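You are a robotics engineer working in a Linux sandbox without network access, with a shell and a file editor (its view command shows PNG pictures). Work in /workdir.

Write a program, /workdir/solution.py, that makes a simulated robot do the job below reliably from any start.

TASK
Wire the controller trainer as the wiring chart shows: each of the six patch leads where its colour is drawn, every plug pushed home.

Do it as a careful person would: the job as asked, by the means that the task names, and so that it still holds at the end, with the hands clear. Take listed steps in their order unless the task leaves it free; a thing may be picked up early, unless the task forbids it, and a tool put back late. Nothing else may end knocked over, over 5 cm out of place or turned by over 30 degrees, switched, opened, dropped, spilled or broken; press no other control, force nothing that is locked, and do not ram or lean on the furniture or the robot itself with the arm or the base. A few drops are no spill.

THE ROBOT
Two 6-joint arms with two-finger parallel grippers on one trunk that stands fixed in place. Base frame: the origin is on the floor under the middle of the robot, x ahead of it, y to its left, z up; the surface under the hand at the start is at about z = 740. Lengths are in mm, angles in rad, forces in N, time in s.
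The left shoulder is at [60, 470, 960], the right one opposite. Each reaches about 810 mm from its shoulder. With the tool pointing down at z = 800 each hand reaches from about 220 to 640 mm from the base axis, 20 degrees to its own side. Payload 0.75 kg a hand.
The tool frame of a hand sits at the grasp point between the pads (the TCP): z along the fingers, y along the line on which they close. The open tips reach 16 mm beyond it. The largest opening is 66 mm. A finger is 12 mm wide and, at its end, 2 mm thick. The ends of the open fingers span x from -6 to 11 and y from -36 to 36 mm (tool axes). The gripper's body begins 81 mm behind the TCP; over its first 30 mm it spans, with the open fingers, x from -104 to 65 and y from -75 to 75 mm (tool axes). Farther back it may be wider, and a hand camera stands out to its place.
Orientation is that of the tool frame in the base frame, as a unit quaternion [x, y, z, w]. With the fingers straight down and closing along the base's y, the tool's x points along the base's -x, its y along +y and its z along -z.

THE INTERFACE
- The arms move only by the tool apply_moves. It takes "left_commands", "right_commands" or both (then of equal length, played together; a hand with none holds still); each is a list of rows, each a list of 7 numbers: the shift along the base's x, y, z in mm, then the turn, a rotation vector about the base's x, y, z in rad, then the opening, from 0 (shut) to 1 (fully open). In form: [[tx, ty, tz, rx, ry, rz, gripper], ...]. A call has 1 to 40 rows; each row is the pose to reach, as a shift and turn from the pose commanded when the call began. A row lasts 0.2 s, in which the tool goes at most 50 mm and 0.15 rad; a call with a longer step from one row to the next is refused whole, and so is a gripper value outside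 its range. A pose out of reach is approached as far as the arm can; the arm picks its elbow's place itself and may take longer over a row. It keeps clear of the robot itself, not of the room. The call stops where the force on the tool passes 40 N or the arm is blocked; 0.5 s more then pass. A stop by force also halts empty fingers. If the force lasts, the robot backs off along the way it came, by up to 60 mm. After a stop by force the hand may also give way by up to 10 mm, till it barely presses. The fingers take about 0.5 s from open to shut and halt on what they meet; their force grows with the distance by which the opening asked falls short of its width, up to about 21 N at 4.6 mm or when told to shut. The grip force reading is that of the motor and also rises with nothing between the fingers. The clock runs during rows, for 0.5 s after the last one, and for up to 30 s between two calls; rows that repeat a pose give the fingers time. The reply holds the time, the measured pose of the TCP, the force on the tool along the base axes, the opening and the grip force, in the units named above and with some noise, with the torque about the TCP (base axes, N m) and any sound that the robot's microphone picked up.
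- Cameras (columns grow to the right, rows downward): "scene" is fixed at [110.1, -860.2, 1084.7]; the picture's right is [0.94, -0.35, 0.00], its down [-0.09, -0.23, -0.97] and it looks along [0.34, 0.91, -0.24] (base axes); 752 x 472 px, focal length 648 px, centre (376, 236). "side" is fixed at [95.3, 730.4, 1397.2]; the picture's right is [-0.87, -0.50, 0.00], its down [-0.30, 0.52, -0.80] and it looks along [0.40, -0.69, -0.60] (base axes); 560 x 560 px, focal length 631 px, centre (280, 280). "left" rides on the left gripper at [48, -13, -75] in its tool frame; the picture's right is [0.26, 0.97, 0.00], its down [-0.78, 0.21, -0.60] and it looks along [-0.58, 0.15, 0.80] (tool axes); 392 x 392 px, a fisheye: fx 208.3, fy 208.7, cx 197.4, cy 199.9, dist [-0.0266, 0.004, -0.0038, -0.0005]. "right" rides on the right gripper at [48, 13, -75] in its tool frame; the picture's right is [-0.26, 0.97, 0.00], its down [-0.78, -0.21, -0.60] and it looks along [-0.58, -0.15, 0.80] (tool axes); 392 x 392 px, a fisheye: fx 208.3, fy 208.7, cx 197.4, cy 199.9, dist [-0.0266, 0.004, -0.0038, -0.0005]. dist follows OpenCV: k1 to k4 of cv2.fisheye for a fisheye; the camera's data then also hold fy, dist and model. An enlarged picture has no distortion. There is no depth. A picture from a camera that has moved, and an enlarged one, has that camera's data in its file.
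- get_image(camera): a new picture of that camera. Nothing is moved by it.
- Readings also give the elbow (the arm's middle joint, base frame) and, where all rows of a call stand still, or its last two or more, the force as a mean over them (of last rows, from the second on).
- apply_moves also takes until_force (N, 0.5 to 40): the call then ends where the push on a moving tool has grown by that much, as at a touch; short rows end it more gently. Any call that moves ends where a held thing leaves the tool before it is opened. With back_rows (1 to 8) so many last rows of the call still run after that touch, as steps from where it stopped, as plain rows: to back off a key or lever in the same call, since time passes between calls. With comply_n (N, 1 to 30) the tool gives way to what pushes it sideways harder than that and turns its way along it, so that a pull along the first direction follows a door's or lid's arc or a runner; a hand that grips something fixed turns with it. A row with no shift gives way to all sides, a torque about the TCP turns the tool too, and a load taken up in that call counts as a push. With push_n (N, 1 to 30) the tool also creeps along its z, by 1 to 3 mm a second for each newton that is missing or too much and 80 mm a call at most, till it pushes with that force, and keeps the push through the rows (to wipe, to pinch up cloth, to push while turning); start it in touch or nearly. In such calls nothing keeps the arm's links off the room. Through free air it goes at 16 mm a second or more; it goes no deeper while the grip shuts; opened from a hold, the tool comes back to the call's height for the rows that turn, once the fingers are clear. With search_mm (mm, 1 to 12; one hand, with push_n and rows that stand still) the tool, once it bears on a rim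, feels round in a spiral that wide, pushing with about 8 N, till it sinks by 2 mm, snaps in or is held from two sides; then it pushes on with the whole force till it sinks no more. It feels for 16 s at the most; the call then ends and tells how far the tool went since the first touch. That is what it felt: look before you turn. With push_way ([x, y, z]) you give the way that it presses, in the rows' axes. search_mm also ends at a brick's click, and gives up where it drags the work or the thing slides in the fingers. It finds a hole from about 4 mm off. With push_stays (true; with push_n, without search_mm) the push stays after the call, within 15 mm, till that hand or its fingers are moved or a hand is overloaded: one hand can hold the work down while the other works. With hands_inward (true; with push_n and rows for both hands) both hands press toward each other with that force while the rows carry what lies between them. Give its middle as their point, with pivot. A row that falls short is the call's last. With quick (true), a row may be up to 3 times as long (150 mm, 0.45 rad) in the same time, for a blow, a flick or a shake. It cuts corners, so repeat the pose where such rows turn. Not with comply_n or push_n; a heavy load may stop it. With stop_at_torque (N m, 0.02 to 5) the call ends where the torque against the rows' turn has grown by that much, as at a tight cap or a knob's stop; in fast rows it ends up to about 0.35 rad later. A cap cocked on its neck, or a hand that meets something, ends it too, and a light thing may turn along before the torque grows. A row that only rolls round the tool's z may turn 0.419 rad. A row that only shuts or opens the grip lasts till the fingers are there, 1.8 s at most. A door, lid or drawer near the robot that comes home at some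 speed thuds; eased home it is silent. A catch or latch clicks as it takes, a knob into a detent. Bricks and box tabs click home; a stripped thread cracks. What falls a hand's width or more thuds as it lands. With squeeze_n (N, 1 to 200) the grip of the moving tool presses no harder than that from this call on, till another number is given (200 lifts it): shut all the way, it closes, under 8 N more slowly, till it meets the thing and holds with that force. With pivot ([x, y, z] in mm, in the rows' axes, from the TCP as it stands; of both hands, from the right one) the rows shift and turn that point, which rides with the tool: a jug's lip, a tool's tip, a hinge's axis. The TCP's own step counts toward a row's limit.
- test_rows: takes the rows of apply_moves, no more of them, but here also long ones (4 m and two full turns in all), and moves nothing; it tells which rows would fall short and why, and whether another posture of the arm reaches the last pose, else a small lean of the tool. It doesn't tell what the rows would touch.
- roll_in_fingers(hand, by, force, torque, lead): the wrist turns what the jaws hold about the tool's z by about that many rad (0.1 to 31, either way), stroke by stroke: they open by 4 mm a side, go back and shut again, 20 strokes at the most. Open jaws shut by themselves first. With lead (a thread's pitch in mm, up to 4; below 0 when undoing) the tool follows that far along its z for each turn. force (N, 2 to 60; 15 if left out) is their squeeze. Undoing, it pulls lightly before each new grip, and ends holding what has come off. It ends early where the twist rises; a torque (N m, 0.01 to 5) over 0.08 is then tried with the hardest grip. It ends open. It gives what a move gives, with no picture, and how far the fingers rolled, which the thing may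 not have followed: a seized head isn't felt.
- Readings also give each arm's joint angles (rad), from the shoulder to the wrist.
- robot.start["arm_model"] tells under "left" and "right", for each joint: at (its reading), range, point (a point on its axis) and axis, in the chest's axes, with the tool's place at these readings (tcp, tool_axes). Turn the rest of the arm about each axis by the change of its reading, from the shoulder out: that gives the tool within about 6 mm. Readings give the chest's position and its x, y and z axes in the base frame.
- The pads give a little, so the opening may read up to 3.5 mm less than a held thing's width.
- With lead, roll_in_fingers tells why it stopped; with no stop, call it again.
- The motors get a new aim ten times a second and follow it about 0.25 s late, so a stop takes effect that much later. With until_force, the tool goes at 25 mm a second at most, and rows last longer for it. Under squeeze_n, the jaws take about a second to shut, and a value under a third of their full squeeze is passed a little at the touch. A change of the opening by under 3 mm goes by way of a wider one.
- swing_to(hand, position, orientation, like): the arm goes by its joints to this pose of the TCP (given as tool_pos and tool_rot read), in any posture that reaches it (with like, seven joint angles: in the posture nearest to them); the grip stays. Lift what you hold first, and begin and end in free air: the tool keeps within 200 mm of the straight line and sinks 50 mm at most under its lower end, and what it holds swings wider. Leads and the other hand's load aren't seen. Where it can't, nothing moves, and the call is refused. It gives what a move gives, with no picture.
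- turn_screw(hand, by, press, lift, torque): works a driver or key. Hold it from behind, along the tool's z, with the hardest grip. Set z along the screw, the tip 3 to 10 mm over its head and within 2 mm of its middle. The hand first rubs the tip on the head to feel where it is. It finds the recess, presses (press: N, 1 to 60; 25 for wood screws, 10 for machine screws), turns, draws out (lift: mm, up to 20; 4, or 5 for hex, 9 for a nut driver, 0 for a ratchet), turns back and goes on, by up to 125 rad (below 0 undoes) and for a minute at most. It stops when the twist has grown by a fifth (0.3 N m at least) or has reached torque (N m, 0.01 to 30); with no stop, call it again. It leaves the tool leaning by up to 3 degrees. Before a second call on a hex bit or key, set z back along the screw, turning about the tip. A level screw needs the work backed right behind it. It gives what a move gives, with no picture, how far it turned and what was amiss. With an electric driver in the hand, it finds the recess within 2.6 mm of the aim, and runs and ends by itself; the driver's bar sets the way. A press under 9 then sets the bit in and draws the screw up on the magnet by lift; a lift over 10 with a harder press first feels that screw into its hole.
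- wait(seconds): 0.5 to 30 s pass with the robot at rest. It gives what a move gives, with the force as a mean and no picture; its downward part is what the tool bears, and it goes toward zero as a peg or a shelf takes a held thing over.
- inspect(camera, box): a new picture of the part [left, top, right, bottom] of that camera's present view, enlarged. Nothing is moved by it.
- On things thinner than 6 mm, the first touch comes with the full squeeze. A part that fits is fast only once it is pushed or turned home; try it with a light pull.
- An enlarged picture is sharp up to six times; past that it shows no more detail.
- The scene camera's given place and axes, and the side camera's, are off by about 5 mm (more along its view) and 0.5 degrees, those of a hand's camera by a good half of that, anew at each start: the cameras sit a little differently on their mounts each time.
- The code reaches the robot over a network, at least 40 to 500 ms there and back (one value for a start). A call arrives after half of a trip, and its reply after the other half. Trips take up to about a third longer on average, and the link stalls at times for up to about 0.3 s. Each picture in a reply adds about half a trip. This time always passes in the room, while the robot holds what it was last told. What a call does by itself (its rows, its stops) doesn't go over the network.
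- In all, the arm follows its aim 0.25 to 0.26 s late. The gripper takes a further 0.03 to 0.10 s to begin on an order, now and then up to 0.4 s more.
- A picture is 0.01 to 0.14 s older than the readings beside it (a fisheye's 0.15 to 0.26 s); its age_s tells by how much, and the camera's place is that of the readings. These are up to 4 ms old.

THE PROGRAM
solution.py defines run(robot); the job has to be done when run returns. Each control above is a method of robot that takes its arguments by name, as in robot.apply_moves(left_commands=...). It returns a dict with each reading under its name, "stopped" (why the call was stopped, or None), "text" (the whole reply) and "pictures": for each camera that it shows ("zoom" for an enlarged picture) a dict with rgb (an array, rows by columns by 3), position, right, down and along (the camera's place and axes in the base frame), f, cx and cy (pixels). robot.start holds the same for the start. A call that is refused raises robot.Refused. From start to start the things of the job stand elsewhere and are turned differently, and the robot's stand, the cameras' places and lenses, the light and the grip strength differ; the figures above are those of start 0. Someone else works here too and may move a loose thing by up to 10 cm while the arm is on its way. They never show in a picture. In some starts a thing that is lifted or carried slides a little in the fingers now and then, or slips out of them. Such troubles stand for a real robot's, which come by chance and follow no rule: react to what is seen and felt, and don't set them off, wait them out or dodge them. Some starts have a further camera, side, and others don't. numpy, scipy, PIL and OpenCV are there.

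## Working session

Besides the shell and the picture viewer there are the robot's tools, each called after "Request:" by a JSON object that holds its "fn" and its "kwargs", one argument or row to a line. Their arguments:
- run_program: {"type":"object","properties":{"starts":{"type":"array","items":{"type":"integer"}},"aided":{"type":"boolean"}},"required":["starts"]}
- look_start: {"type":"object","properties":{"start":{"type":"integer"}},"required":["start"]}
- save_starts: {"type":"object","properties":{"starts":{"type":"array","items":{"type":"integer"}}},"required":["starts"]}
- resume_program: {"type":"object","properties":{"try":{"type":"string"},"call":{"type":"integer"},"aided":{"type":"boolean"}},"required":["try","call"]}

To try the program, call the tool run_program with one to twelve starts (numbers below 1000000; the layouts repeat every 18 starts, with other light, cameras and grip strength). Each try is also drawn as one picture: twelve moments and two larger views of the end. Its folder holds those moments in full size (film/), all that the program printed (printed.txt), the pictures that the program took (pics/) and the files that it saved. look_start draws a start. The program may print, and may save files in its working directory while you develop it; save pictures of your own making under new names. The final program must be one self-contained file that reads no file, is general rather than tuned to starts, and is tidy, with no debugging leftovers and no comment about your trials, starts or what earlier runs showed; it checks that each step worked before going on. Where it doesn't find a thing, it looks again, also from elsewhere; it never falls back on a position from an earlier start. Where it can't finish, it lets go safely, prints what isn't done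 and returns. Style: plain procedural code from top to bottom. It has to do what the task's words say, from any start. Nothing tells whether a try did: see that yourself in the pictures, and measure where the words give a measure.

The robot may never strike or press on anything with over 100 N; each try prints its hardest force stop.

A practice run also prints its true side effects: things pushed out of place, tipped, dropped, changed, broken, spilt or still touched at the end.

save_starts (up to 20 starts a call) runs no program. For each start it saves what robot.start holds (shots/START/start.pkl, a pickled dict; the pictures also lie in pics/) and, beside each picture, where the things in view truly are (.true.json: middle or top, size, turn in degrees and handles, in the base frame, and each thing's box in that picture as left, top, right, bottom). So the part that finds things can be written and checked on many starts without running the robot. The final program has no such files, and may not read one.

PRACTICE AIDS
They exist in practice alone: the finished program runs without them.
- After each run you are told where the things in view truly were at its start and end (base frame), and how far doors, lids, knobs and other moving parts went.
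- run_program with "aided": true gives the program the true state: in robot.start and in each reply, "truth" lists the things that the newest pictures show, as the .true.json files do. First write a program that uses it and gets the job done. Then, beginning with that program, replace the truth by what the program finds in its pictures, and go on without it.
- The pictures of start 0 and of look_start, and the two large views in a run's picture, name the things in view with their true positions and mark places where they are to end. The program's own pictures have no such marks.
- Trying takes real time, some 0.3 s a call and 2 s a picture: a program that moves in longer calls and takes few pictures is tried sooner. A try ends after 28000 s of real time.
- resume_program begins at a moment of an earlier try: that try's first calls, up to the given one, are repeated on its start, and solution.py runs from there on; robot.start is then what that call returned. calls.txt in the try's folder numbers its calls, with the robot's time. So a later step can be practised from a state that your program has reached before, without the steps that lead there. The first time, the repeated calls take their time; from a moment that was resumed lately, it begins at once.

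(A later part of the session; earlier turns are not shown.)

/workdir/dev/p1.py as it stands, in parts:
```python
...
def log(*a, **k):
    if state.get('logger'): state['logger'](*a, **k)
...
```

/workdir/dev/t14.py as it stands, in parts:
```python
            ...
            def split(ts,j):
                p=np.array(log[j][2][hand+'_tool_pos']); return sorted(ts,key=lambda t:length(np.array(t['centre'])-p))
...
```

```bash
cd /workdir/runs; mkdir -p /workdir/keep; for d in 031_*; do cp $d/log.txt /workdir/keep/$d.txt; done; for d in 031_start123 031_start124; do echo == $d; grep -E "=====|standing|unplug|peck|SNAG|STOP|TAUT|doubt|bearing" $d/log.txt | sed 's/NOTE.*//' | cut -c1-130 | awk -v d=$d '/blue [0-9]+ 6/{p=1} p' | tail -75; done
```

```text
== 031_start123
[467 1015s] ===== blue 3 6
[498 1085s] ===== red 0 6
[546 1181s] ===== red 1 6
[568 1223s] bearing left 0 0.2 -105.0 [0. 0. 0.]
[588 1259s] peck SNAP [  0.1   0.6 -11.7] 10.9 drift [0. 0. 0.] stray [0. 0. 0.] 
[592 1263s #114] standing 0 red 4.25 0.73 0.38 true None 
[598 1271s] unplugged pop 10.9 
[601 1274s] bearing left 0 0.2 -105.0 [ 4.8 17.4  0. ]
[621 1303s] peck SNAP [  0.2   0.2 -11.9] 10.9 drift [0. 0. 0.] stray [0. 0. 0.] 
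[625 1307s #122] standing 0 red 4.25 0.77 0.44 true None 
[631 1315s] unplugged pop 10.9 
[634 1318s] bearing left 0 0.6 -105.0 [16.3 -7.7  0. ]
[654 1348s] peck SNAP [ -0.1   0.5 -11.3] 10.9 drift [0. 0. 0.] stray [0. 0. 0.] 
[658 1352s #130] standing 0 red 2.0 0.79 0.44 true None 
[668 1365s] unplugged pop 10.9 
[671 1368s] bearing left 0 0.8 -105.0 [-17.9   1.8   0. ]
[692 1401s] peck SNAP [  1.2  -0.2 -13.2] 10.9 drift [0. 0. 0.] stray [0. 0. 0.] 
[696 1405s #138] standing 0 red 2.75 0.7 0.25 true None 
[707 1419s] unplugged pop 10.9 
[710 1422s] bearing left 0 1.0 -101.0 [ -3.4 -17.7   0. ]
[732 1455s] peck SNAP [ -1.   -0.3 -12.5] 10.9 drift [0. 0. 0.] stray [0. 0. 0.] 
[736 1459s #146] standing 0 red 3.0 0.64 0.47 true None 
[742 1467s] unplugged pop 10.9 
[745 1470s] bearing left 0 1.2 -101.0 [ 3.4 17.7  0. ]
[769 1506s] peck jam [ -0.1  -0.2 -11.9] 10.9 drift [0. 0. 0.] stray [0. 0. 0.] 
[780 1522s] peck jam [  0.5  -0.4 -12.4] 10.9 drift [0. 0. 0.] stray [0. 0. 0.] 
[790 1536s] peck SNAP [ -0.8  -0.6 -11.9] 10.9 drift [0. 0. 0.] stray [0. 0. 0.] 
[794 1540s #156] standing 0 red 2.75 0.64 0.41 true None 
[795 1542s] ===== red 2 7
[811 1576s] bearing left 6 0.2 -119.0 [0. 0. 0.]
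[828 1602s] peck SNAP [  1.1  -0.4 -14.9] 10.9 drift [0. 0. 0.] stray [0. 0. 0.] 
[832 1605s #167] standing 6 red 1.25 0.68 0.62 true None 
[833 1608s] ===== red 3 8
[859 1670s] ===== white 0 8
[878 1705s] bearing right 4 0.2 101.0 [0. 0. 0.]
[895 1730s] peck SNAP [ -1.4   0.6 -13.6] 10.9 drift [0. 0. 0.] stray [0. 0. 0.] 
[899 1734s #184] standing 4 white -0.25 0.7 0.72 true None 
[900 1737s] ===== white 1 9
[914 1763s] bearing right 11 0.2 128.0 [0. 0. 0.]
[930 1786s] peck SNAP [ -0.1   0.  -14. ] 10.9 drift [0. 0. 0.] stray [0. 0. 0.] 
[934 1789s #194] standing 11 white -0.5 0.67 0.72 true None 
[935 1792s] ===== white 2 10
[968 1864s] ===== green 0 10
[1018 1959s] ===== green 1 10
[1040 2002s] bearing right 5 0.3 105.0 [0. 0. 0.]
[1057 2030s] peck SNAP [ -0.2   0.7 -13.9] 10.9 drift [0. 0. 0.] stray [0. 0. 0.] 
[1061 2033s #218] standing 5 green 0.0 0.68 0.78 true None 
[1062 2036s] ===== green 2 11
[1095 2114s] ===== green 3 11
[1109 2139s] bearing right 10 1.1 -5.0 [0. 0. 0.]
[1125 2164s] peck SNAP [ -1.   -0.3 -14.1] 10.9 drift [0. 0. 0.] stray [0. 0. 0.] 
[1129 2168s #231] standing 10 green -0.5 0.63 0.41 true None 
[1130 2171s] ===== green 4 12
== 031_start124
[575 1118s] ===== blue 8 6
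[607 1183s] ===== red 0 6
[637 1242s] SNAG [1.7, -14.5, -2.4] [284.4 259.3 865.9] 18 43  
[643 1253s] ===== red 1 6
[708 1406s] ===== red 2 6
[727 1441s] bearing left 0 0.4 -110.0 [0. 0. 0.]
[745 1468s] peck SNAP [  1.4  -0.5 -15.2] 11.6 drift [0. 0. 0.] stray [0. 0. 0.] 
[749 1472s #142] standing 0 red -0.25 0.72 0.75 true None 
[750 1474s] ===== red 3 7
[775 1533s] ===== red 4 7
[796 1572s] ===== red 5 7
[811 1601s] bearing left 6 0.2 -110.0 [0. 0. 0.]
[827 1621s] peck miss [-0.2 -0.8  0.4] 11.7 drift [-0.2  0.1  0.9] stray [-0.1 -0.1  0.1]
[836 1631s] peck miss [ 0.4 -0.1 -0.1] 11.7 drift [-0.1  0.1  0.8] stray [-0.5  0.1  0.7]
[848 1646s] peck miss [-0.6  0.3 -0.1] 11.7 drift [-0.1  0.1  0.6] stray [-0.2  0.3  0.3]
[856 1654s] peck miss [ 0.6 -1.  -0.3] 11.7 drift [-0.  0.  0.] stray [-0.6 -0.3  0.7]
[865 1664s] peck miss [1.  0.5 0.3] 11.7 drift [-0.1  0.1  0.6] stray [-0.8  0.4  1. ]
[869 1669s] bearing left 6 0.3 -87.0 [0. 0. 0.]
[888 1691s] peck miss [0.8 1.4 0.8] 11.7 drift [-0.3  0.2  1.6] stray [-0.3  0.8  0.4]
[896 1699s] peck miss [0.8 1.2 0.1] 11.7 drift [-0.3  0.2  1.7] stray [-0.5  1.   0.7]
[904 1708s] peck miss [1.  0.  0.1] 11.7 drift [-0.4  0.3  1.9] stray [-0.7  0.7  0.9]
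[917 1725s] peck jam [ -0.3   0.1 -12. ] 11.7 drift [-0.4  0.3  1.9] stray [-0.7  0.7  0.9] 
[927 1737s] peck miss [1.3 2.6 0. ] 11.6 drift [-0.3  0.2  1.8] stray [-0.8  1.8  1. ]
[945 1772s] ===== red 6 7
[963 1805s] bearing left 6 0.2 -115.0 [0. 0. 0.]
[980 1828s] peck SNAP [  0.6  -0.1 -14.5] 11.0 drift [0. 0. 0.] stray [0. 0. 0.] 
[984 1832s #201] standing 6 red 0.25 0.65 0.81 true None 
[985 1835s] ===== red 7 8
[1012 1896s] ===== white 0 8
[1035 1936s] bearing right 4 0.2 96.0 [0. 0. 0.]
[1053 1960s] peck SNAP [ -0.5  -0.  -11.9] 11.0 drift [0. 0. 0.] stray [0. 0. 0.] 
[1057 1964s #220] standing 4 white 3.0 0.72 0.53 true None 
[1063 1972s] unplugged pop 11.0 
[1066 1975s] bearing right 4 1.9 83.0 [ -2.3 -17.8   0. ]
[1090 2008s] peck miss [-0.2 -1.4 -1.8] 11.0 drift [ 0.7  0.8 -6.9] stray [ 0.  -0.4 -0.1]
[1100 2020s] peck miss [ 1.3 -1.2 -0.3] 11.0 drift [ 0.7  0.9 -6.9] stray [-0.1 -0.8  0.6]
[1110 2031s] peck miss [ 0.1  0.3 -0.2] 11.0 drift [ 0.7  0.9 -6.9] stray [-0.1  0.1  0.4]
[1120 2042s] peck miss [ 0.2  0.6 -0.4] 11.0 drift [ 0.7  0.8 -6.9] stray [-0.1  0.4  0.4]
[1131 2055s] peck miss [ 1.2 -0.3 -0.2] 11.0 drift [ 0.7  0.9 -6.9] stray [-0.3  0.2  0.7]
[1135 2060s] bearing right 4 2.1 101.0 [  3.4 -17.7   0. ]
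[1154 2085s] peck miss [-0.2  1.6 -1.5] 11.0 drift [ 0.6  0.7 -5.7] stray [ 0.1  1.  -0.3]
[1165 2098s] peck miss [ 1.  -0.2  0. ] 11.0 drift [ 0.6  0.7 -5.3] stray [-0.2  0.   0.5]
[1174 2108s] peck miss [-0.3  0.5 -0. ] 11.0 drift [ 0.6  0.7 -5.3] stray [ 0.   0.4 -0.1]
[1182 2116s] peck miss [ 1.3 -0.4 -0. ] 11.0 drift [ 0.6  0.7 -5.5] stray [-0.2 -0.1  0.7]
[1191 2126s] peck miss [ 0.1 -0.2 -0.1] 11.0 drift [ 0.7  0.7 -6. ] stray [-0.1 -0.1  0.3]
[1208 2160s] ===== white 1 8
[1226 2190s] bearing right 4 0.3 96.0 [  2.  -17.9   0. ]
[1245 2217s] peck miss [ 0.9  0.1 -2.1] 11.0 drift [ 0.6  0.6 -4.5] stray [-0.1  0.1  0.2]
[1254 2226s] peck miss [ 1.9 -1.   1. ] 11.0 drift [ 0.3  0.3 -2.2] stray [-0.4 -0.6  0.6]
[1265 2241s] peck SNAP [ -1.2  -0.3 -12. ] 11.0 drift [ 0.3  0.3 -2.2] stray [-0.4 -0.6  0.6] 
[1269 2244s #281] standing 4 white 1.75 0.71 0.53 true None 
[1279 2256s] unplugged pop 11.1 
[1282 2259s] bearing right 4 0.5 96.0 [-18.    1.1   0. ]
[1303 2288s] peck SNAP [ -1.5   0.4 -13.9] 11.0 drift [ 0.1  0.1 -1.1] stray [0. 0. 0.] 
[1307 2292s #289] standing 4 white 0.0 0.64 0.06 true None 
[1308 2294s] ===== white 2 9
[1334 2349s] ===== white 3 9
[1348 2371s] bearing right 11 0.2 128.0 [0. 0. 0.]
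[1364 2393s] peck SNAP [ -0.2   0.  -14. ] 11.1 drift [ 0.1  0.1 -1.1] stray [0. 0. 0.] 
[1368 2396s #303] standing 11 white 0.0 0.71 0.75 true None 
[1369 2399s] ===== white 4 10
[1377 2412s] unplug 4 1.8
[1378 2412s #306] standing 4 white -0.5 0.7 0.28 true None
[1379 2415s] ===== white 5 10
[1415 2495s] ===== green 0 10
[1459 2592s] ===== green 1 10
[1481 2626s] bearing right 5 0.2 105.0 [0. 0. 0.]
[1498 2649s] peck SNAP [  0.1  -0.1 -12.5] 11.0 drift [ 0.1  0.1 -1.1] stray [0. 0. 0.] 
[1502 2653s #328] standing 5 green -0.5 0.62 0.66 true None 
[1503 2655s] ===== green 2 11
[1517 2680s] bearing right 10 1.5 0.0 [0. 0. 0.]
[1533 2705s] peck SNAP [ -0.9  -0.4 -13.4] 11.0 drift [ 0.1  0.1 -1.1] stray [0. 0. 0.] 
[1537 2708s #338] standing 10 green 0.0 0.82 0.75 true None 
[1538 2711s] ===== green 3 12
```

```bash
cd /workdir/runs; grep -E "SNAG|STOP|TAUT" 031_*/log.txt | cut -c1-250; python3 - <<'E'
import glob,re
for d in sorted(glob.glob('031*/log.txt')):
    out=[]
    for l in open(d):
        m=re.search(r'^\[(\d+) .*? tracked \[(.*?)\] \[(.*?)\] (\S+) (\S+)',l)
        if m:
            v=[float(x) for x in m[2].split()]; a=[float(x) for x in m[3].split()]
            if (v[0]**2+v[1]**2)**.5>6 or float(m[5])<.38 or float(m[4])<2: out.append((int(m[1]),v[:2],a[2],m[4],m[5]))
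    T=[float(x) for l in open(d) if ' laid ' in l for x in re.findall(r'NOTE (\d+\.\d)\b',l)]
    T.sort(); print(d,len(T),T[-4:],out[:6],[l.split('trainer')[1][:22] for l in open(d) if ' trainer ' in l])
E
```

```text
031_start120/log.txt:[612 1234s] STOPPED stopped in row 5 (left hand): the arm was blocked; the commanded pose is now the measured one
031_start120/log.txt:[616 1241s] STOPPED stopped in row 4 (left hand): the arm was blocked; the commanded pose is now the measured one
031_start120/log.txt:[617 1244s] STOPPED stopped in row 10 (left hand): the arm was blocked; the commanded pose is now the measured one
031_start120/log.txt:[620 1246s] STOPPED stopped in row 6 (left hand): the arm was blocked; the commanded pose is now the measured one
031_start120/log.txt:[621 1248s] STOPPED stopped in row 6 (left hand): the arm was blocked; the commanded pose is now the measured one
031_start120/log.txt:[622 1249s] STOPPED stopped in row 6 (left hand): the arm was blocked; the commanded pose is now the measured one
031_start120/log.txt:[624 1254s] STOPPED stopped in row 5 (left hand): the held thing left the tool; the commanded pose is now the measured one NOTE 8.3
031_start120/log.txt:[624 1254s] SNAG [1.8, -1.3, 1.0] [420.4  11.9 862.9] 2 14  NOTE 2.4
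031_start120/log.txt:[772 1585s] STOPPED stopped in row 5 (left hand): the arm was blocked; the commanded pose is now the measured one
031_start120/log.txt:[775 1591s] STOPPED stopped in row 6 (left hand): the arm was blocked; the commanded pose is now the measured one
031_start120/log.txt:[777 1595s] STOPPED stopped in row 8 (left hand): the arm was blocked; the commanded pose is now the measured one
031_start120/log.txt:[780 1597s] STOPPED stopped in row 6 (left hand): the arm was blocked; the commanded pose is now the measured one
031_start120/log.txt:[896 1806s] STOPPED stopped in row 3 (left hand): the held thing left the tool; the commanded pose is now the measured one NOTE [1.0, -0.2, -2.5] NOTE (7, [-0.3, 1.7, -4.7]) NOTE (0, [-0.2, 1.7, -4.8]) NOTE (13, [0.3, 0.3, -2.2])
031_start120/log.txt:[1200 2319s] SNAG [3.5, 10.3, -1.2] [341.8 126.2 854.2] 3 52  NOTE 6.1 NOTE 10.0 NOTE 10.9
031_start121/log.txt:[498 924s] STOPPED stopped in row 1 (left hand): the force on the tool passed its limit at 41 N (the readings are from after the stop); the commanded pose is now the measured one
031_start124/log.txt:[381 778s] STOPPED stopped in row 4 (left hand): the force on the tool passed its limit at 45 N (the readings are from after the stop); the commanded pose is now the measured one NOTE 7.4 NOTE 5.9 NOTE 5.6
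031_start124/log.txt:[637 1242s] SNAG [1.7, -14.5, -2.4] [284.4 259.3 865.9] 18 43  NOTE 1.8 NOTE 6.9 NOTE 1.6 NOTE 2.1 NOTE 2.4 NOTE 1.5 NOTE 1.0 NOTE 3.3 NOTE 1.3 NOTE 14.8
031_start126/log.txt:[423 904s] SNAG [3.5, -14.1, -3.4] [331.5 232.5 863.4] 14 39  NOTE 3.0 NOTE 3.1 NOTE 4.7 NOTE 0.9 NOTE 1.9 NOTE 1.0 NOTE 14.9
031_start126/log.txt:[466 1002s] SNAG [1.5, -11.6, -5.9] [341.3 243.3 873.4] 6 33  NOTE 1.0 NOTE 1.7 NOTE 13.1
031_start126/log.txt:[546 1184s] SNAG [1.6, -12.3, -5.9] [340.8 252.3 872.3] 6 34  NOTE 1.6 NOTE 3.6 NOTE 13.7
031_start120/log.txt 131 [7.6, 7.6, 7.8, 8.9] [(632, [-17.8, 19.2], 3.3, '5.2', '0.59'), (802, [-13.3, 8.4], 6.5, '5.1', '0.62')] [' [ 483.7 -133.3  793.1']
031_start121/log.txt 134 [6.6, 6.7, 8.0, 8.1] [] [' [491.2  26.8 788.7]\n']
031_start122/log.txt 116 [6.5, 6.6, 7.9, 8.8] [] [' [438.9 -92.6 791.4]\n']
031_start123/log.txt 112 [5.6, 6.0, 7.8, 9.1] [] [' [412.3  18.8 788. ]\n']
031_start124/log.txt 155 [5.0, 5.8, 6.0, 6.7] [(647, [-3.4, 9.1], -3.7, '7.7', '0.78')] [' [406.2  32.2 790. ]\n']
031_start125/log.txt 133 [7.1, 8.3, 8.7, 9.3] [] [' [464.1  25.8 788.4]\n']
031_start126/log.txt 103 [5.4, 6.0, 6.2, 6.6] [(433, [-5.5, 12.7], -5.8, '7.2', '0.78'), (921, [-4.4, -18.3], 8.0, '6.7', '0.68')] [' [477.8  15.2 789.6]\n']
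031_start127/log.txt 83 [5.6, 6.2, 7.0, 7.5] [] [' [415.1  18.2 790. ]\n']
031_start128/log.txt 112 [7.1, 8.1, 9.1, 9.3] [] [' [476.5 -19.8 792.7]\n']
031_start129/log.txt 107 [6.1, 6.3, 7.7, 8.3] [] [' [458.3  30.2 789.9]\n']
031_start130/log.txt 92 [4.2, 5.1, 5.3, 5.4] [] [' [391.4  76.8 790.6]\n']
031_start131/log.txt 140 [7.3, 7.4, 8.6, 9.1] [(543, [-4.8, 16.1], -7.5, '5.1', '0.63')] [' [ 473.3 -134.1  790.2']
```

```bash
cd /workdir; ls; ls dev; ls runs | tail -30; wc -l dev/p*.py
```

```text
dev
keep
pics
runs
shots
solution.py
start0
tmp
__pycache__
aims.py
bak16
bak19
bak23
bak24
bak25
bak26
bak29
bak31
brief.py
build.py
build_logged.py
c1.py
c2.py
c3.py
c4.py
c5.py
cal.pkl
cal.py
cal2.py
calls.py
cases.py
dbg.py
e21.py
e22.py
e23.py
e24.py
e25.py
e26.py
e27.py
e28.py
e29.py
e30.py
ed.py
f1.py
f2.py
f3.py
fake.py
final.py
fr.py
g3.py
h1.py
h10.py
h2.py
h3.py
h4.py
h5.py
h6.py
h7.py
h8.py
h9.py
k1.py
k2.py
k3.py
k4.py
k5.py
k6.py
log.py
logged.py
m1.py
m10.py
m2.py
m3.py
m4.py
m5.py
m6.py
m7.py
m8.py
m9.py
mont.py
p1.py
p2.py
p3.py
p4.py
p5.py
p5_old.py
p6.py
p6_old.py
pushes.py
pushes2.py
rec.py
replay.py
resume.txt
seg.py
shots.py
smoke.py
t1.py
t10.py
t11.py
t12.py
t13.py
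t14.py
t15.py
t16.py
t17.py
t18.py
t19.py
t2.py
t20.py
t3.py
t4.py
t5.py
t6.py
t7.py
t8.py
t9.py
tr.py
tr2.py
undefined.py
v1.py
v10.py
v11.py
v12.py
v13.py
v14.py
v2.py
v3.py
v4.py
v5.py
v6.py
v7.py
v8.py
v9.py
wrapper.py
026_start96
026_start97
026_start98
027_start91
028_start52
029_start108
029_start109
029_start110
029_start111
029_start112
029_start113
029_start114
029_start115
029_start116
029_start117
029_start118
029_start119
030_start112
031_start120
031_start121
031_start122
031_start123
031_start124
031_start125
031_start126
031_start127
031_start128
031_start129
031_start130
031_start131
   453 dev/p1.py
   214 dev/p2.py
   172 dev/p3.py
    56 dev/p4.py
   411 dev/p5.py
   226 dev/p5_old.py
   600 dev/p6.py
   182 dev/p6_old.py
    28 dev/pushes.py
    12 dev/pushes2.py
  2354 total
```

```bash
cd /workdir/dev; cat p6*.py
```

```text
from p5 import *
#CUT


# ---------------------------------------------------------------- handling plugs

def holding(hand):
    return 9.5 < width(hand) < 12.6


def tension(hand):
    """The pull on a hand that is at rest."""
    return length(state["reading"][hand + "_ft_force"])


def in_room(hand, held):
    """A held plug's pose in the room, from its pose in the tool frame."""
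    place, axes = pose(hand)
    return place + axes @ held[0], axes @ held[1]


def in_hand(hand, plug):
    """A plug's pose in the tool frame, centred between the pads."""
    place, axes = pose(hand)
    return (plug[0] - place) @ axes * [1, 0, 1], unit(plug[1] @ axes * [1, 0, 1])


def lower(hand, place, axes):
    """Comes straight down to a pose, so that the fingertips just bear on what may be under them. Stops at an obstacle."""
    for _ in range(3):
        short = glide(hand, place + 7 * UP, axes, step=6)
        state['note'].append(round(short, 1))#DBG
        if short > 8:
            return
        if length((pose(hand)[0] - place) * FLAT) < 1.7:
            break
    for _ in range(3):
        short = glide(hand, place - 2 * UP, axes, step=4)
        state['note'].append(round(short, 1))#DBG
        if short > 8 or pose(hand)[0][2] - place[2] < 1.5 or state["reading"][hand + "_ft_force"][2] > 4:
            return


def withdraw(hand):
    """Opens the fingers a little and draws them away from a plug."""
    if not state["gap"][hand]:
        set_gap(hand, np.clip(round(width(hand)) + 12, RELEASE_GAP, 35))
    place, axes = pose(hand)
    way = way_out(hand, place, axes, state["gap"][hand])
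    glide(hand, place + 40 * (UP if way is None else way) + 12 * UP, step=10)


def pick(hand, plug, grasp):
    """Picks up a loose plug; gives its pose in the tool frame, or None."""
    state["failed"].append((hand, grasp, body(plug)))
    make_room(hand, body(plug))
    place, axes = grasp_pose(plug, grasp)
    way = way_out(hand, place, axes, grasp_gap(grasp))
    set_gap(hand, grasp_gap(grasp))
    if not travel(hand, inverse(hand, place + 65 * way, axes), table_z() + 160):
        return None
    for back in (45, 26):
        short = glide(hand, place + back * way, axes, step=8)
        plug = confirm_plug(hand, state["colour"], plug, True) or plug
        grasp = best_grasp(hand, plug, *grasp[:2], 0.2)[1]
        if short > 15 or not grasp:
            log('regrasp None', short)
            withdraw(hand)
            return None
        place, axes = grasp_pose(plug, grasp)
        way = way_out(hand, place, axes, grasp_gap(grasp))
    if grasp_gap(grasp) != state["gap"][hand]:
        set_gap(hand, grasp_gap(grasp))
    lower(hand, place, axes)
    error = pose(hand)[0] - place
    log('down', error @ about_z(heading(plug[1])), np.degrees(turn_of(axes.T @ pose(hand)[1])), state["reading"][hand + "_ft_force"], 'grasp', np.degrees(grasp[:4]).round(), grasp.shift, 'pinch', pinches(plug, place, axes))
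    if length(error) < 7:
        set_gap(hand, 0)
        place, axes = pose(hand)
        above = place[2] - floor_height(plug, axes, grasp_gap(grasp))
        tip, pin = swung(plug, grasp.skew, grasp.shift)
        held = in_hand(hand, (tip + UP * (above if above < 2 and not grasp.roll else 0), pin))
        log('grip', width(hand), held[0], np.degrees(np.arctan2(held[1][0], held[1][2])).round())
        if holding(hand) and width(hand) < 12.3:  # a wider grip has caught a cable too
            glide(hand, place + 55 * UP)
            if holding(hand):
                state["failed"].pop()
                return held
    log('lost', width(hand))
    state["stirred"] = True
    withdraw(hand)
    return None


def see_held(hand, held, known):
    """Measures how a plug sits in the fingers; None if it can't be made out. A known pose is kept unless it clearly changed."""
    place, axes = pose(hand)
    tip, pin = in_room(hand, held)
    for radius, slides, pitches in ((24, (0, 4, -4), (0,)), (38, (0, 6, -6, 12, -12), (0, 0.2, -0.2, 0.4, -0.4))):
        view = look(hand, around(tip - 12 * pin, radius))
        starts = [(tip + aside * axes[:, 1], pin) for aside in (2.5, -2.5)]
        starts += [(tip - GRIP_AT * pin + (GRIP_AT + slide) * way, way) for slide in slides for pitch in pitches
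                   for way in [turn(pitch * axes[:, 1]) @ pin]]
        share, *kept = fit_plug(view, tip, pin, last=30, reaches=(0.7, 0.7), firm=(2, 2))
        options = [(share + 0.25 * known, *kept)] + [fit_plug(view, *start, last=30, firm=(0.4, 0.3)) for start in starts]
        share, *plug = max(options, key=lambda option: option[0] - (abs(option[2] @ axes[:, 1]) > 0.13))
        log('held', round(options[0][0] - .25 * known, 2), round(max(o[0] for o in options[1:]), 2), (plug[0] - place) @ axes, np.degrees(np.arctan2(plug[1] @ axes[:, 0], plug[1] @ axes[:, 2])).round(1), np.degrees(plug[1] @ axes[:, 1]).round(1), radius, view=view, plug=plug)
        if share > 0.6 and abs(plug[1] @ axes[:, 1]) <= 0.13:
            return (plug[0] - place) @ axes, plug[1] @ axes
    return None


def see_tipping(hand, held):
    """A held plug's pose anew if the picture clearly shows it tipped between the pads, else as it was."""
    place, axes = pose(hand)
    tip, pin = in_room(hand, held)
    view = look(hand, around(tip - 12 * pin, 24))
    sight, options = unit(tip - PIN * pin - view["place"]), []
    for pitch in (0, -0.35, -0.28, -0.21, 0.21, 0.28, 0.35, 0.42, 0.5, 0.57):
        way = turn(pitch * axes[:, 1]) @ pin
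        start = tip + PIN * (way - pin) + sight * ((GRIP_AT - PIN) * (way - pin) @ sight)
        share, *plug = fit_plug(view, start, way, last=30, reaches=(1, 0.7), firm=(0.1, 0.3))
        options.append((share - 0.15, ((plug[0] - place) @ axes, plug[1] @ axes)) if pitch else (share, held))
    log('tipping', [round(float(o[0]), 2) for o in options], view=view)
    return max(options, key=lambda option: option[0])[1]


def draw_along(hand, path):
    """Draws a lead along a path in stages, feeling its pull; tells whether it ran free. If not, the hand goes some way back."""
    done = 0
    while done < len(path):
        stage = path[done:done + (2 if tension(hand) < SNAG / 2 else 1)]
        follow(hand, stage)
        done += len(stage)
        state['note'].append(round(float(tension(hand)), 1))#DBG
        if tension(hand) > SNAG or state["reading"]["stopped"] or "pop" in state["heard"]:
            log('SNAG', state["reading"][hand + "_ft_force"], pose(hand)[0], done, len(path), state["heard"]); state['robot'].shot('snag')
            state["stirred"] = True
            follow(hand, path[max(done - 5, 0):done][::-1])
            return False
    return True


def bring(hand, goal, height):
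    """Carries a held plug through free air; tells whether it got there. A taut cable may have tugged at the other plug."""
    arrived = travel(hand, goal, height)
    if tension(hand) > 14:
        log('TAUT', state["reading"][hand + "_ft_force"])
        state["stirred"] = True
        state["loosened"] |= {socket for socket, colour in state["seated"].items() if colour == state["colour"]}
    return arrived and holding(hand)


def sink(hand):
    """Goes straight down till a held plug is just over what lies under it, or till the hand meets something."""
    place = pose(hand)[0]
    glide(hand, place * FLAT + UP * min(place[2], rest_level(place) + 25), until_force=15)


def lay_down(hand, held, plug, grasp, via):
    """Lays a held plug down at a pose, or as far as it could be carried; gives the pose in which it was left."""
    make_room(hand, body(plug))
    place, axes = grasp_pose(plug, Grasp(*grasp[:2]))
    if draw_along(hand, plan_path(hand, inverse(hand, place + 40 * UP, axes), table_z() + 110, via)) and holding(hand):
        glide(hand, place + 3 * UP, axes, step=8)
    elif holding(hand):
        sink(hand)
        state["failed"].append((None, None, body(in_room(hand, held))))
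    laid = in_room(hand, held)
    log('laid', width(hand), body(laid))
    withdraw(hand)
    state["tried"].append(plug)
    return laid[0] * FLAT + UP * rest_level(body(laid)), unit(laid[1] * FLAT)


def sighted_place(socket):
    """Where a socket is, as the hand's camera saw the panel last."""
    middle, axes = state["sighted"]
    return middle + axes @ SOCKETS[socket]


def see_socket(hand, socket, radius):
    """Looks at the panel round a socket; tells whether it could be made out. In a wide picture it is sought farther off."""
    view, wide = look(hand, around(sighted_place(socket), radius)), radius > 60
    for guess in [state["sighted"]] + ([match_panel(view, *state["sighted"], 12, 0)] if wide else []):
        middle, axes, shares = fit_rings(view, *guess, reaches=(5, 3, 2) if wide else (3, 2, 1.5), stiff=0.05)
        log('socket', shares[socket].round(2), shares.sum().round(1), middle + axes @ SOCKETS[socket] - socket_place(socket), np.degrees(turn_of(axes @ state['panel'][1].T)), view=view, panel=(middle, axes))
        if shares[socket] >= 0.3 or shares.sum() >= 1.5:
            state["sighted"] = middle, axes
            return True
    return False


def approach(hand, held, socket, bearing, offset):
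    """Brings a held plug down toward its socket, or beside it, looking at both; gives its pose in the fingers, or None."""
    state["sighted"], seen = state["panel"], False
    for height, radius in ((45, 90), (22, 45)):
        if held and holding(hand):
            glide(hand, *upright_pose(held, sighted_place(socket) + offset + height * UP, bearing), step=8)
            seen |= see_socket(hand, socket, radius)
            held = see_held(hand, held, True)
    state["stirred"] |= length((sighted_place(socket) - socket_place(socket)) * FLAT) > 4
    return held if seen else None


def has_room(hand, held, point, bearing):
    """Whether the hand can hold a plug upright with its tip at a point."""
    q = inverse(hand, *upright_pose(held, point, bearing))
    return clearance(hand, q, 12) > 3 and joint_room(q) > 0.02


def side_step(hand, held, socket, bearing):
    """From which side a plug next slides to a socket that a cable gets in the way of: an offset, or zero for from above."""
    tries = state["pinched"].count(socket)
    offsets = [SWEEP * about_z(bearing + angle)[:, 0] for angle in (np.pi, 1.4, -1.4, 0)]
    offsets = [offset for offset in offsets
               if all(has_room(hand, held, socket_place(socket) + share * offset, bearing) for share in (1, -0.7))]
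    return offsets[(tries - 1) % len(offsets)] if tries and offsets else np.zeros(3)


def sweep(hand, held, socket, bearing, offset):
    """Lowers a held plug beside its socket and moves it well past the hole just over the panel, to shove cables away."""
    past = next((share for share in (-1.5, -1.1) if has_room(hand, held, socket_place(socket) + share * offset, bearing)), -0.7)
    for share, height in ((1, 7), (1, 2), (0, 1.5), (past, 1.5), (-0.3, 3)):
        glide(hand, *upright_pose(held, sighted_place(socket) + share * offset + height * UP, bearing), step=5)
        log('sweep', (in_room(hand, held)[0] - sighted_place(socket)) @ about_z(bearing), state["reading"][hand + "_ft_force"], view=look(hand, around(sighted_place(socket), 45)))


def hover(hand, held, socket, bearing):
    """Brings a held plug's tip to just over the middle of its socket; tells whether it got there."""
    error = np.zeros(3)
    for step, (height, damping) in enumerate(((4 if socket in state["pinched"] else 8, 0), (4, 0.2), *[(3.5, 0.6)] * 4)):
        glide(hand, *upright_pose(held, sighted_place(socket) + height * UP + damping * error * FLAT, bearing), step=8)
        if not step:
            see_socket(hand, socket, 45)
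        error = in_room(hand, held)[0] - sighted_place(socket)
        log('aim', height, error @ about_z(bearing))
        if length(error * FLAT) < 0.8 and error[2] < 7:
            break
    return holding(hand) and length(error * FLAT) < 3


def true_tip(hand, held, socket):
    """From a plug that stands on the panel: by how much its tip is off what the picture alone suggests, in the tool frame."""
    eye, tip = camera_pose(hand, read_joints(hand), state["offsets"][hand])[0], in_room(hand, held)[0]
    normal = state["sighted"][1][:, 2]
    beyond = (sighted_place(socket) - tip) @ normal / (unit(tip - eye) @ normal)
    log('contact', round(beyond, 1), tip + beyond * unit(tip - eye) - sighted_place(socket))
    return np.clip(beyond, -7, 7) * unit(tip - eye) @ pose(hand)[1]


def seat(hand, held, socket, bearing):
    """Sets a plug on its socket and presses it till it snaps home. After a miss it sees where the tip stands, and aims anew."""
    drift, stray = state["drift"][hand], np.zeros(3)
    for force, aside in ((7, 0), (8, 0), (10, 0), (10, 1.8), (10, -1.8)):
        aimed = held[0] + drift + stray + aside * np.cross(held[1], [0, 1, 0]), held[1]
        if not hover(hand, aimed, socket, bearing):
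            break
        for least in (0, 2.2):
            above = (in_room(hand, aimed)[0] - sighted_place(socket))[2]
            if above > least:
                glide(hand, pose(hand)[0] - UP * (above + 4), step=4)
        state['note'].append(((in_room(hand, aimed)[0] - sighted_place(socket)) @ about_z(bearing)).round(1).tolist())#DBG
        press(hand, [force])
        error = in_room(hand, aimed)[0] - sighted_place(socket)
        entered = error[2] < -2.8
        if not entered and see_socket(hand, socket, 45):
            held = see_held(hand, held, True) or held
            drift = true_tip(hand, held, socket)
            stray = np.clip(0.3 * stray + 0.6 * (error * FLAT) @ pose(hand)[1], -3, 3)
        if entered and "snap" not in state["heard"]:
            press(hand, HOME_FORCES)
        log('peck', 'SNAP' if 'snap' in state['heard'] else 'jam' if entered else 'miss', (in_room(hand, aimed)[0] - sighted_place(socket)) @ about_z(bearing), width(hand), 'drift', drift, 'stray', stray)
        if "snap" in state["heard"]:
            press(hand, [15])
            state["drift"][hand] = (state["drift"][hand] + drift) / 2
            return True
        glide(hand, pose(hand)[0] + UP * (np.clip((sighted_place(socket) - in_room(hand, aimed)[0])[2], 0, PIN) + 7), step=6)
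    return False


def is_home(hand, socket):
    """Whether a plug that stands between the open fingers is down on the panel; None if the picture leaves it open."""
    view = look(hand, around(sighted_place(socket) + 15 * UP, 45))
    middle, axes, rims = fit_rings(view, *state["sighted"], reaches=(3, 2, 1.5), stiff=0.05)
    share, height = standing_height(view, middle + axes @ SOCKETS[socket], axes[:, 2])
    log('standing', socket, state['seated'][socket], height, round(share, 2), rims[socket].round(2), 'true', state['robot'].height(socket), view=view, panel=(middle, axes))
    if rims[socket] >= 0.88:
        return False
    return None if share < 0.5 or rims[socket] < 0.15 else bool(height < 1.4)


def pull_out(hand, socket):
    """Grips the seated plug that stands between the fingers and pulls it out; tells whether it has it.
< truncated lines 295-449 >
...           sockets.reverse()
    else:
        withdraw(hand)


def make_sure(socket):
    """Takes a close look at a plug that may have come loose. It is plugged in anew if it has, and pressed down if in doubt."""
    hand = nearer_hand(socket)
    if reach_for(hand, socket):
        home = is_home(hand, socket)
        if home is None:
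            set_gap(hand, 0)
            state["stirred"] = True
            if holding(hand):
                press(hand, HOME_FORCES)
        if home is not False:
            state["loosened"].discard(socket)
        elif pull_out(hand, socket):
            plug = socket_place(socket), np.array([1.0, 0, 0])
            return deliver(hand, ready_hold(READY_ANGLE), socket, plug, Grasp(READY_ANGLE, np.pi), None, socket_place(socket))
    withdraw(hand)


def deliver(hand, held, socket, plug, grasp, partner, anchor):
    """Plugs a held plug in, or else lays it down where it can be taken anew."""
    if plug_in(hand, held, socket):
        state["loose"][state["colour"]] = [partner] if partner else []
        state["tried"] = []
    elif holding(hand):
        places = places_to_plug_from(socket_costs(socket), anchor, partner)
        place = plan_move(plug, [(0, hand, grasp)], places)[2] or min(places, key=lambda option: option[0])[1]
        return carry(plug, partner, hand, grasp, place, held)
    withdraw(hand)


def stuck(plug):
    """Whether a loose plug lies where it can't be picked up."""
    return failures_with(plug) > 2 or min([np.inf] + [option[0] for option in picks_of(plug)]) > 14


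def advance(colour, sockets):
    """Takes one step with a lead: plugs one end in, or lays it where it is easier to take."""
    empty = [socket for socket in sockets if socket not in state["seated"]]
    plugs = find_plugs(colour, len(empty))
    state["picks"] = {}
    trouble = len(plugs) < len(empty) or any(map(stuck, plugs))
    if trouble: log('trouble', len(plugs), [stuck(p) for p in plugs])#DBG
    if len(empty) == 1 and (trouble or len(state["tried"]) > 5):
        return start_over(sockets)
    if not plugs:
        state["stirred"] = True
        return
    astray = any(on_panel(body(plug))[1] * np.sign(SOCKETS[sockets[0], 1]) < -20 for plug in plugs)
    if len(empty) == 2 and (trouble or astray) and len(state["tried"]) < 6:
        return fetch(plugs, sockets)
    socket, costs = empty[0], socket_costs(empty[0])
    anchor = socket_place(min(sockets, key=lambda socket: socket in empty))
    options = []
    for plug, partner in zip(plugs, plugs[::-1] if len(plugs) > 1 else [None]):
        strain = length((tail(partner) - anchor) * FLAT) - SLACK if partner else 0
        cramp = max(0, 40 - free_space(body(partner)[None])[0]) / 12 if partner else 0
        cost, hand, grasp = plan_direct(plug, costs)
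        rank = min(cost, 20) + cramp + (10 + strain / 50 if strain > 0 else strain / 100)
        options.append((rank, cost, strain, hand, grasp, plug, partner))
    _, cost, strain, hand, grasp, plug, partner = min(options, key=lambda option: option[0])
    log('plan', colour, socket, {h: round(float(costs[h, READY_ANGLE]), 1) for h in SIDE}, round(cost, 1), round(strain), hand, grasp and np.degrees(grasp[:4]).round())
    if strain > 0 and len(state["tried"]) < 5:
        move = plan_move(partner, picks_of(partner), places_to_plug_from(socket_costs(empty[1]), anchor, plug))
        if move[0]:
            return carry(partner, plug, *move)
    if cost > min(costs.values()) + 3 + len(state["tried"]):
        move = plan_move(plug, picks_of(plug), places_to_plug_from(costs, anchor, partner))
        if move[0] or not hand:
            return carry(plug, partner, *move)
    held = hand and pick(hand, plug, grasp)
    if held:
        deliver(hand, held, socket, plug, grasp, partner, anchor)


def unsure(sockets):
    """Those of some sockets whose plugs are in but may have come loose."""
    return [socket for socket in sockets if socket in state["seated"] and socket in state["loosened"]]


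def is_done(sockets):
    return all(socket in state["seated"] for socket in sockets) and not unsure(sockets)


def must_stop():
    """Whether time is up, or the trainer can no longer be made out."""
    return state["reading"]["time_s"] > TIME_LIMIT or state["lost"] > 2


def wire(colour, sockets):
    """Works at one lead till both its plugs are in."""
    state.update(colour=colour, tried=[], failed=[])
    for k in range(14):
        while state["stirred"] and not must_stop():
            check_trainer(np.array([0, (20 + 40 * state["lost"]) * np.sign(SOCKETS[sockets[0], 1]), 0]))
        if is_done(sockets) or must_stop():
            break
        if all(socket in state["seated"] for socket in sockets):
            make_sure(unsure(sockets)[0])
        else:
            advance(colour, sockets)
        state['robot'].shot(f'{colour}{k}'); state['robot'].wait(seconds=0.5); state['robot'].snap(f'{colour} {k} {len(state["seated"])}')#DBG
    state["stirred"] = True


def wire_trainer():
    """Does the whole job; tells what is left undone."""
    for hand in SIDE:
        feel_friction(hand)
    if not (find_trainer() or find_trainer()):
        return ["the trainer was not found"]
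    log('trainer', state['panel'][0])
    wiring = read_chart(min(SIDE, key=lambda hand: length(pose(hand)[0] - state["panel"][0])))
    if not wiring:
        return ["the wiring chart could not be read"]
    state['note'].clear()
    survey()
    state['wiring'] = wiring; state['robot'].wait(seconds=0.5); state['robot'].snap('surveyed')#DBG
    for _ in range(3):
        for colour in sorted(wiring, key=lambda colour: COLUMN_ORDER.index(wiring[colour][0] % 6)):
            if not is_done(wiring[colour]):
                wire(colour, wiring[colour])
        seen = [check_trainer(np.array([0, 70 * side, 0])) for side in (1, -1)]
        if is_done(range(len(SOCKETS))) or must_stop():
            break
    return ([f"no {colour} plug is surely home in socket {socket + 1}" for colour in wiring for socket in wiring[colour]
             if not is_done([socket]) or state["pinched"].count(socket) > 5]
            + ["the finished wiring could not be checked by eye"] * (not any(seen)))


def let_go(hand):
    """Puts down what a hand may still hold, and parks it."""
    if not state["gap"][hand]:
        sink(hand)
        withdraw(hand)
    park(hand)


def run(robot):
    begin(robot)
    state['logger'] = robot.logger#DBG
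    try:
        undone = wire_trainer()
    except robot.Refused as refusal:
        undone = [f"{len(SOCKETS) - len(state['seated'])} plugs, as the robot refused a move: {refusal}"]
    for hand in SIDE:
        let_go(hand)
    print("Not done: " + "; ".join(undone) if undone else "All six leads are plugged in as the chart shows.")
from p5 import *
#CUT


# ---------------------------------------------------------------- handling plugs

def holding(hand):
    return 9.5 < width(hand) < 12.6


def in_room(hand, held):
    """A held plug's pose in the room, from its pose in the tool frame."""
    place, axes = pose(hand)
    return place + axes @ held[0], axes @ held[1]


def in_hand(hand, plug):
    """A plug's pose in the tool frame, centred between the pads."""
    place, axes = pose(hand)
    return (plug[0] - place) @ axes * [1, 0, 1], unit(plug[1] @ axes * [1, 0, 1])


def lower(hand, place, axes):
    """Comes straight down to a pose, so that the fingertips just bear on what may be under them."""
    for _ in range(3):
        glide(hand, place + 7 * UP, axes, step=6)
        if length((pose(hand)[0] - place) * FLAT) < 1.7:
            break
    for _ in range(3):
        glide(hand, place - 2 * UP, axes, step=4)
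        if pose(hand)[0][2] - place[2] < 1.5 or state["reading"][hand + "_ft_force"][2] > 4 or state["reading"]["stopped"]:
            break


def withdraw(hand):
    """Opens the fingers a little and draws them away from a plug."""
    set_gap(hand, RELEASE_GAP)
    place, axes = pose(hand)
    way = way_out(hand, place, axes)
    glide(hand, place + 40 * (UP if way is None else way) + 12 * UP, step=10)


def pick(hand, colour, plug, grasp):
    """Picks up a lying plug; gives its pose in the tool frame, or None."""
    make_room(hand, body(plug))
    set_gap(hand, GRASP_GAP)
    place, axes = grasp_pose(plug, grasp)
    way = way_out(hand, place, axes)
    if not travel(hand, inverse(hand, place + 65 * way, axes), table_z() + 160):
        return None
    for back in (45, 26):
        glide(hand, place + back * way, axes, step=8)
        seen = confirm_plug(hand, colour, plug)
        if not seen and back == 45:
            return None
        plug = seen or plug
        place, axes = grasp_pose(plug, grasp)
        if grasp_cost(hand, plug, grasp) == np.inf:
            return None
    lower(hand, place, axes)
    error = pose(hand)[0] - place
    log('down', error @ about_z(heading(plug[1])), np.degrees(turn_of(axes.T @ pose(hand)[1])), state["reading"][hand + "_ft_force"])
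    if length(error) > 7:
        withdraw(hand)
        return None
    set_gap(hand, 0)
    place, axes = pose(hand)
    above = place[2] - floor_height(plug, axes)
    held = in_hand(hand, (plug[0] + UP * (above if above < 2 else 0), plug[1]))
    log('grip', width(hand), held[0], np.degrees(np.arctan2(held[1][0], held[1][2])).round())
    if holding(hand):
        glide(hand, place + 55 * UP)
        if holding(hand):
            return held
    withdraw(hand)
    return None


def see_held(hand, held, known):
    """Measures how a plug sits in the fingers. A known pose is kept unless the plug has clearly slid."""
    place, axes = pose(hand)
    tip, pin = in_room(hand, held)
    view = look(hand, around(tip - 12 * pin, 24))
    options = [fit_plug(view, tip + along * pin + across * axes[:, 1], pin, last=30, firm=(0.4, 0.3))
               for along, across in ((0, 0), (4, 0), (-4, 0), (0, 2.5), (0, -2.5))]
    kept = fit_plug(view, tip, pin, last=30, reaches=(0.7, 0.7), firm=(2, 2))[0]
    options.append((kept + 0.25 if known else 0.5, tip, pin))
    share, tip, pin = max(options, key=lambda option: option[0])
    log('held', round(kept, 2), round(max(o[0] for o in options[:-1]), 2), (tip - place) @ axes, np.degrees(np.arctan2(pin @ axes[:, 0], pin @ axes[:, 2])).round(1), np.degrees(pin @ axes[:, 1]).round(1), view=view, plug=(tip, pin))
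    return (tip - place) @ axes, pin @ axes


def lay_down(hand, held, plug, grasp):
    """Lays a held plug down at a pose; gives the pose in which it was left."""
    make_room(hand, body(plug))
    place, axes = grasp_pose(plug, grasp)
    if travel(hand, inverse(hand, place + 40 * UP, axes), table_z() + 110):
        glide(hand, place + 4 * UP, axes, step=8)
    laid = in_room(hand, held)
    withdraw(hand)
    return laid[0] * FLAT + UP * rest_level(body(laid)), unit(laid[1] * FLAT)


def see_socket(hand, socket, reach):
    """Where a socket is, as the hand's camera sees it now; None if the panel can't be made out."""
    middle, axes = state["sighted"]
    view = look(hand, around(middle + axes @ SOCKETS[socket], reach))
    middle, axes, shares = fit_rings(view, middle, axes, reaches=(5, 3, 2) if reach > 60 else (3, 2, 1.5), stiff=0.05)
    log('socket', shares[socket].round(2), shares.sum().round(1), middle + axes @ SOCKETS[socket] - socket_place(socket), np.degrees(turn_of(axes @ state['panel'][1].T)), view=view, panel=(middle, axes))
    if shares[socket] < 0.3 and shares.sum() < 1.5:
        return None
    state["sighted"] = middle, axes
    return middle + axes @ SOCKETS[socket]


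def plug_in(hand, colour, held, socket):
    """Carries a held plug to its socket and pushes it home; tells whether it snapped in."""
    held = see_held(hand, held, False)
    cost, bearing = best_bearing(hand, socket, held)
    log('bearing', hand, socket, round(cost, 1), np.degrees(bearing).round())
    if cost == np.inf:
        return False
    target = socket_place(socket)
    make_room(hand, target)
    if not travel(hand, inverse(hand, *upright_pose(held, target + 70 * UP, bearing)), table_z() + 170):
        return False
    state["sighted"] = state["panel"]
    for height in (45, 22, 8, 5, 4, 4):
        if not holding(hand):
            return False
        glide(hand, *upright_pose(held, target + height * UP, bearing), step=8)
        if height > 6:
            seen = see_socket(hand, socket, 90 if height > 30 else 45)
            target = target if seen is None else seen
        if height > 20:
            held = see_held(hand, held, True)
        tip, pin = in_room(hand, held)
        log('aim', height, (tip - target) @ about_z(bearing), np.degrees(pin[:2]))
        if height < 10 and length((tip - target) * FLAT) < 0.8 and tip[2] - target[2] < 9:
            break
    see_held(hand, held, True)
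    state['robot'].snap('before push')
    send(hand, [read_pose(hand)] * 3, push_n=12, search_mm=4, push_way=[0, 0, -1])
    text = state["reading"]["text"]
    log('push', (in_room(hand, held)[0] - target) @ about_z(bearing), width(hand), state['reading'][hand + '_ft_force'], [x[:70] for x in text.split('\n') if not x.startswith(('left_', 'right_', 'chest', 'time_s', 'left j', 'right j'))])
    see_held(hand, held, True)
    return "snap" in text


def put_back(hand, held):
    """Lays a plug that could not be plugged in down on the table."""
    withdraw(hand)


def connect(colour, socket):
    """One attempt to bring a loose plug of this colour into a socket; tells whether it is in."""
    plugs = find_plugs(colour, 2 - list(state["seated"].values()).count(colour))
    if not plugs:
        return False
    reach = {hand: best_bearing(hand, socket)[0] for hand in SIDE}
    cost, hand, grasp, plug = min(((cost + reach[hand], hand, grasp, plug) for hand in SIDE for plug in plugs
                                   for cost, grasp in [ready_grasp(hand, plug)]), key=lambda option: option[0])
    log('plan', colour, socket, reach, round(cost, 1), hand, np.degrees(grasp).round())
    if cost == np.inf:
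        taker = min(reach, key=reach.get)
        (cost, hand, grasp, place), plug = min(((plan_move(colour, plug, taker, socket), plug) for plug in plugs),
                                               key=lambda option: option[0][0])
        log('move', round(cost, 1), hand, grasp and np.degrees(grasp).round(), place and body(place), place and np.degrees(heading(place[1])).round())
        held = hand and pick(hand, colour, plug, grasp)
        if held:
            state["loose"][colour] = [lay_down(hand, held, place, grasp)] + [other for other in plugs if other is not plug]
        return False
    held = pick(hand, colour, plug, grasp)
    if not held:
        return False
    if not plug_in(hand, colour, held, socket):
        put_back(hand, held)
        return False
    withdraw(hand)
    state["seated"][socket] = colour
    state["loose"][colour] = [other for other in plugs if other is not plug]
    return True
```

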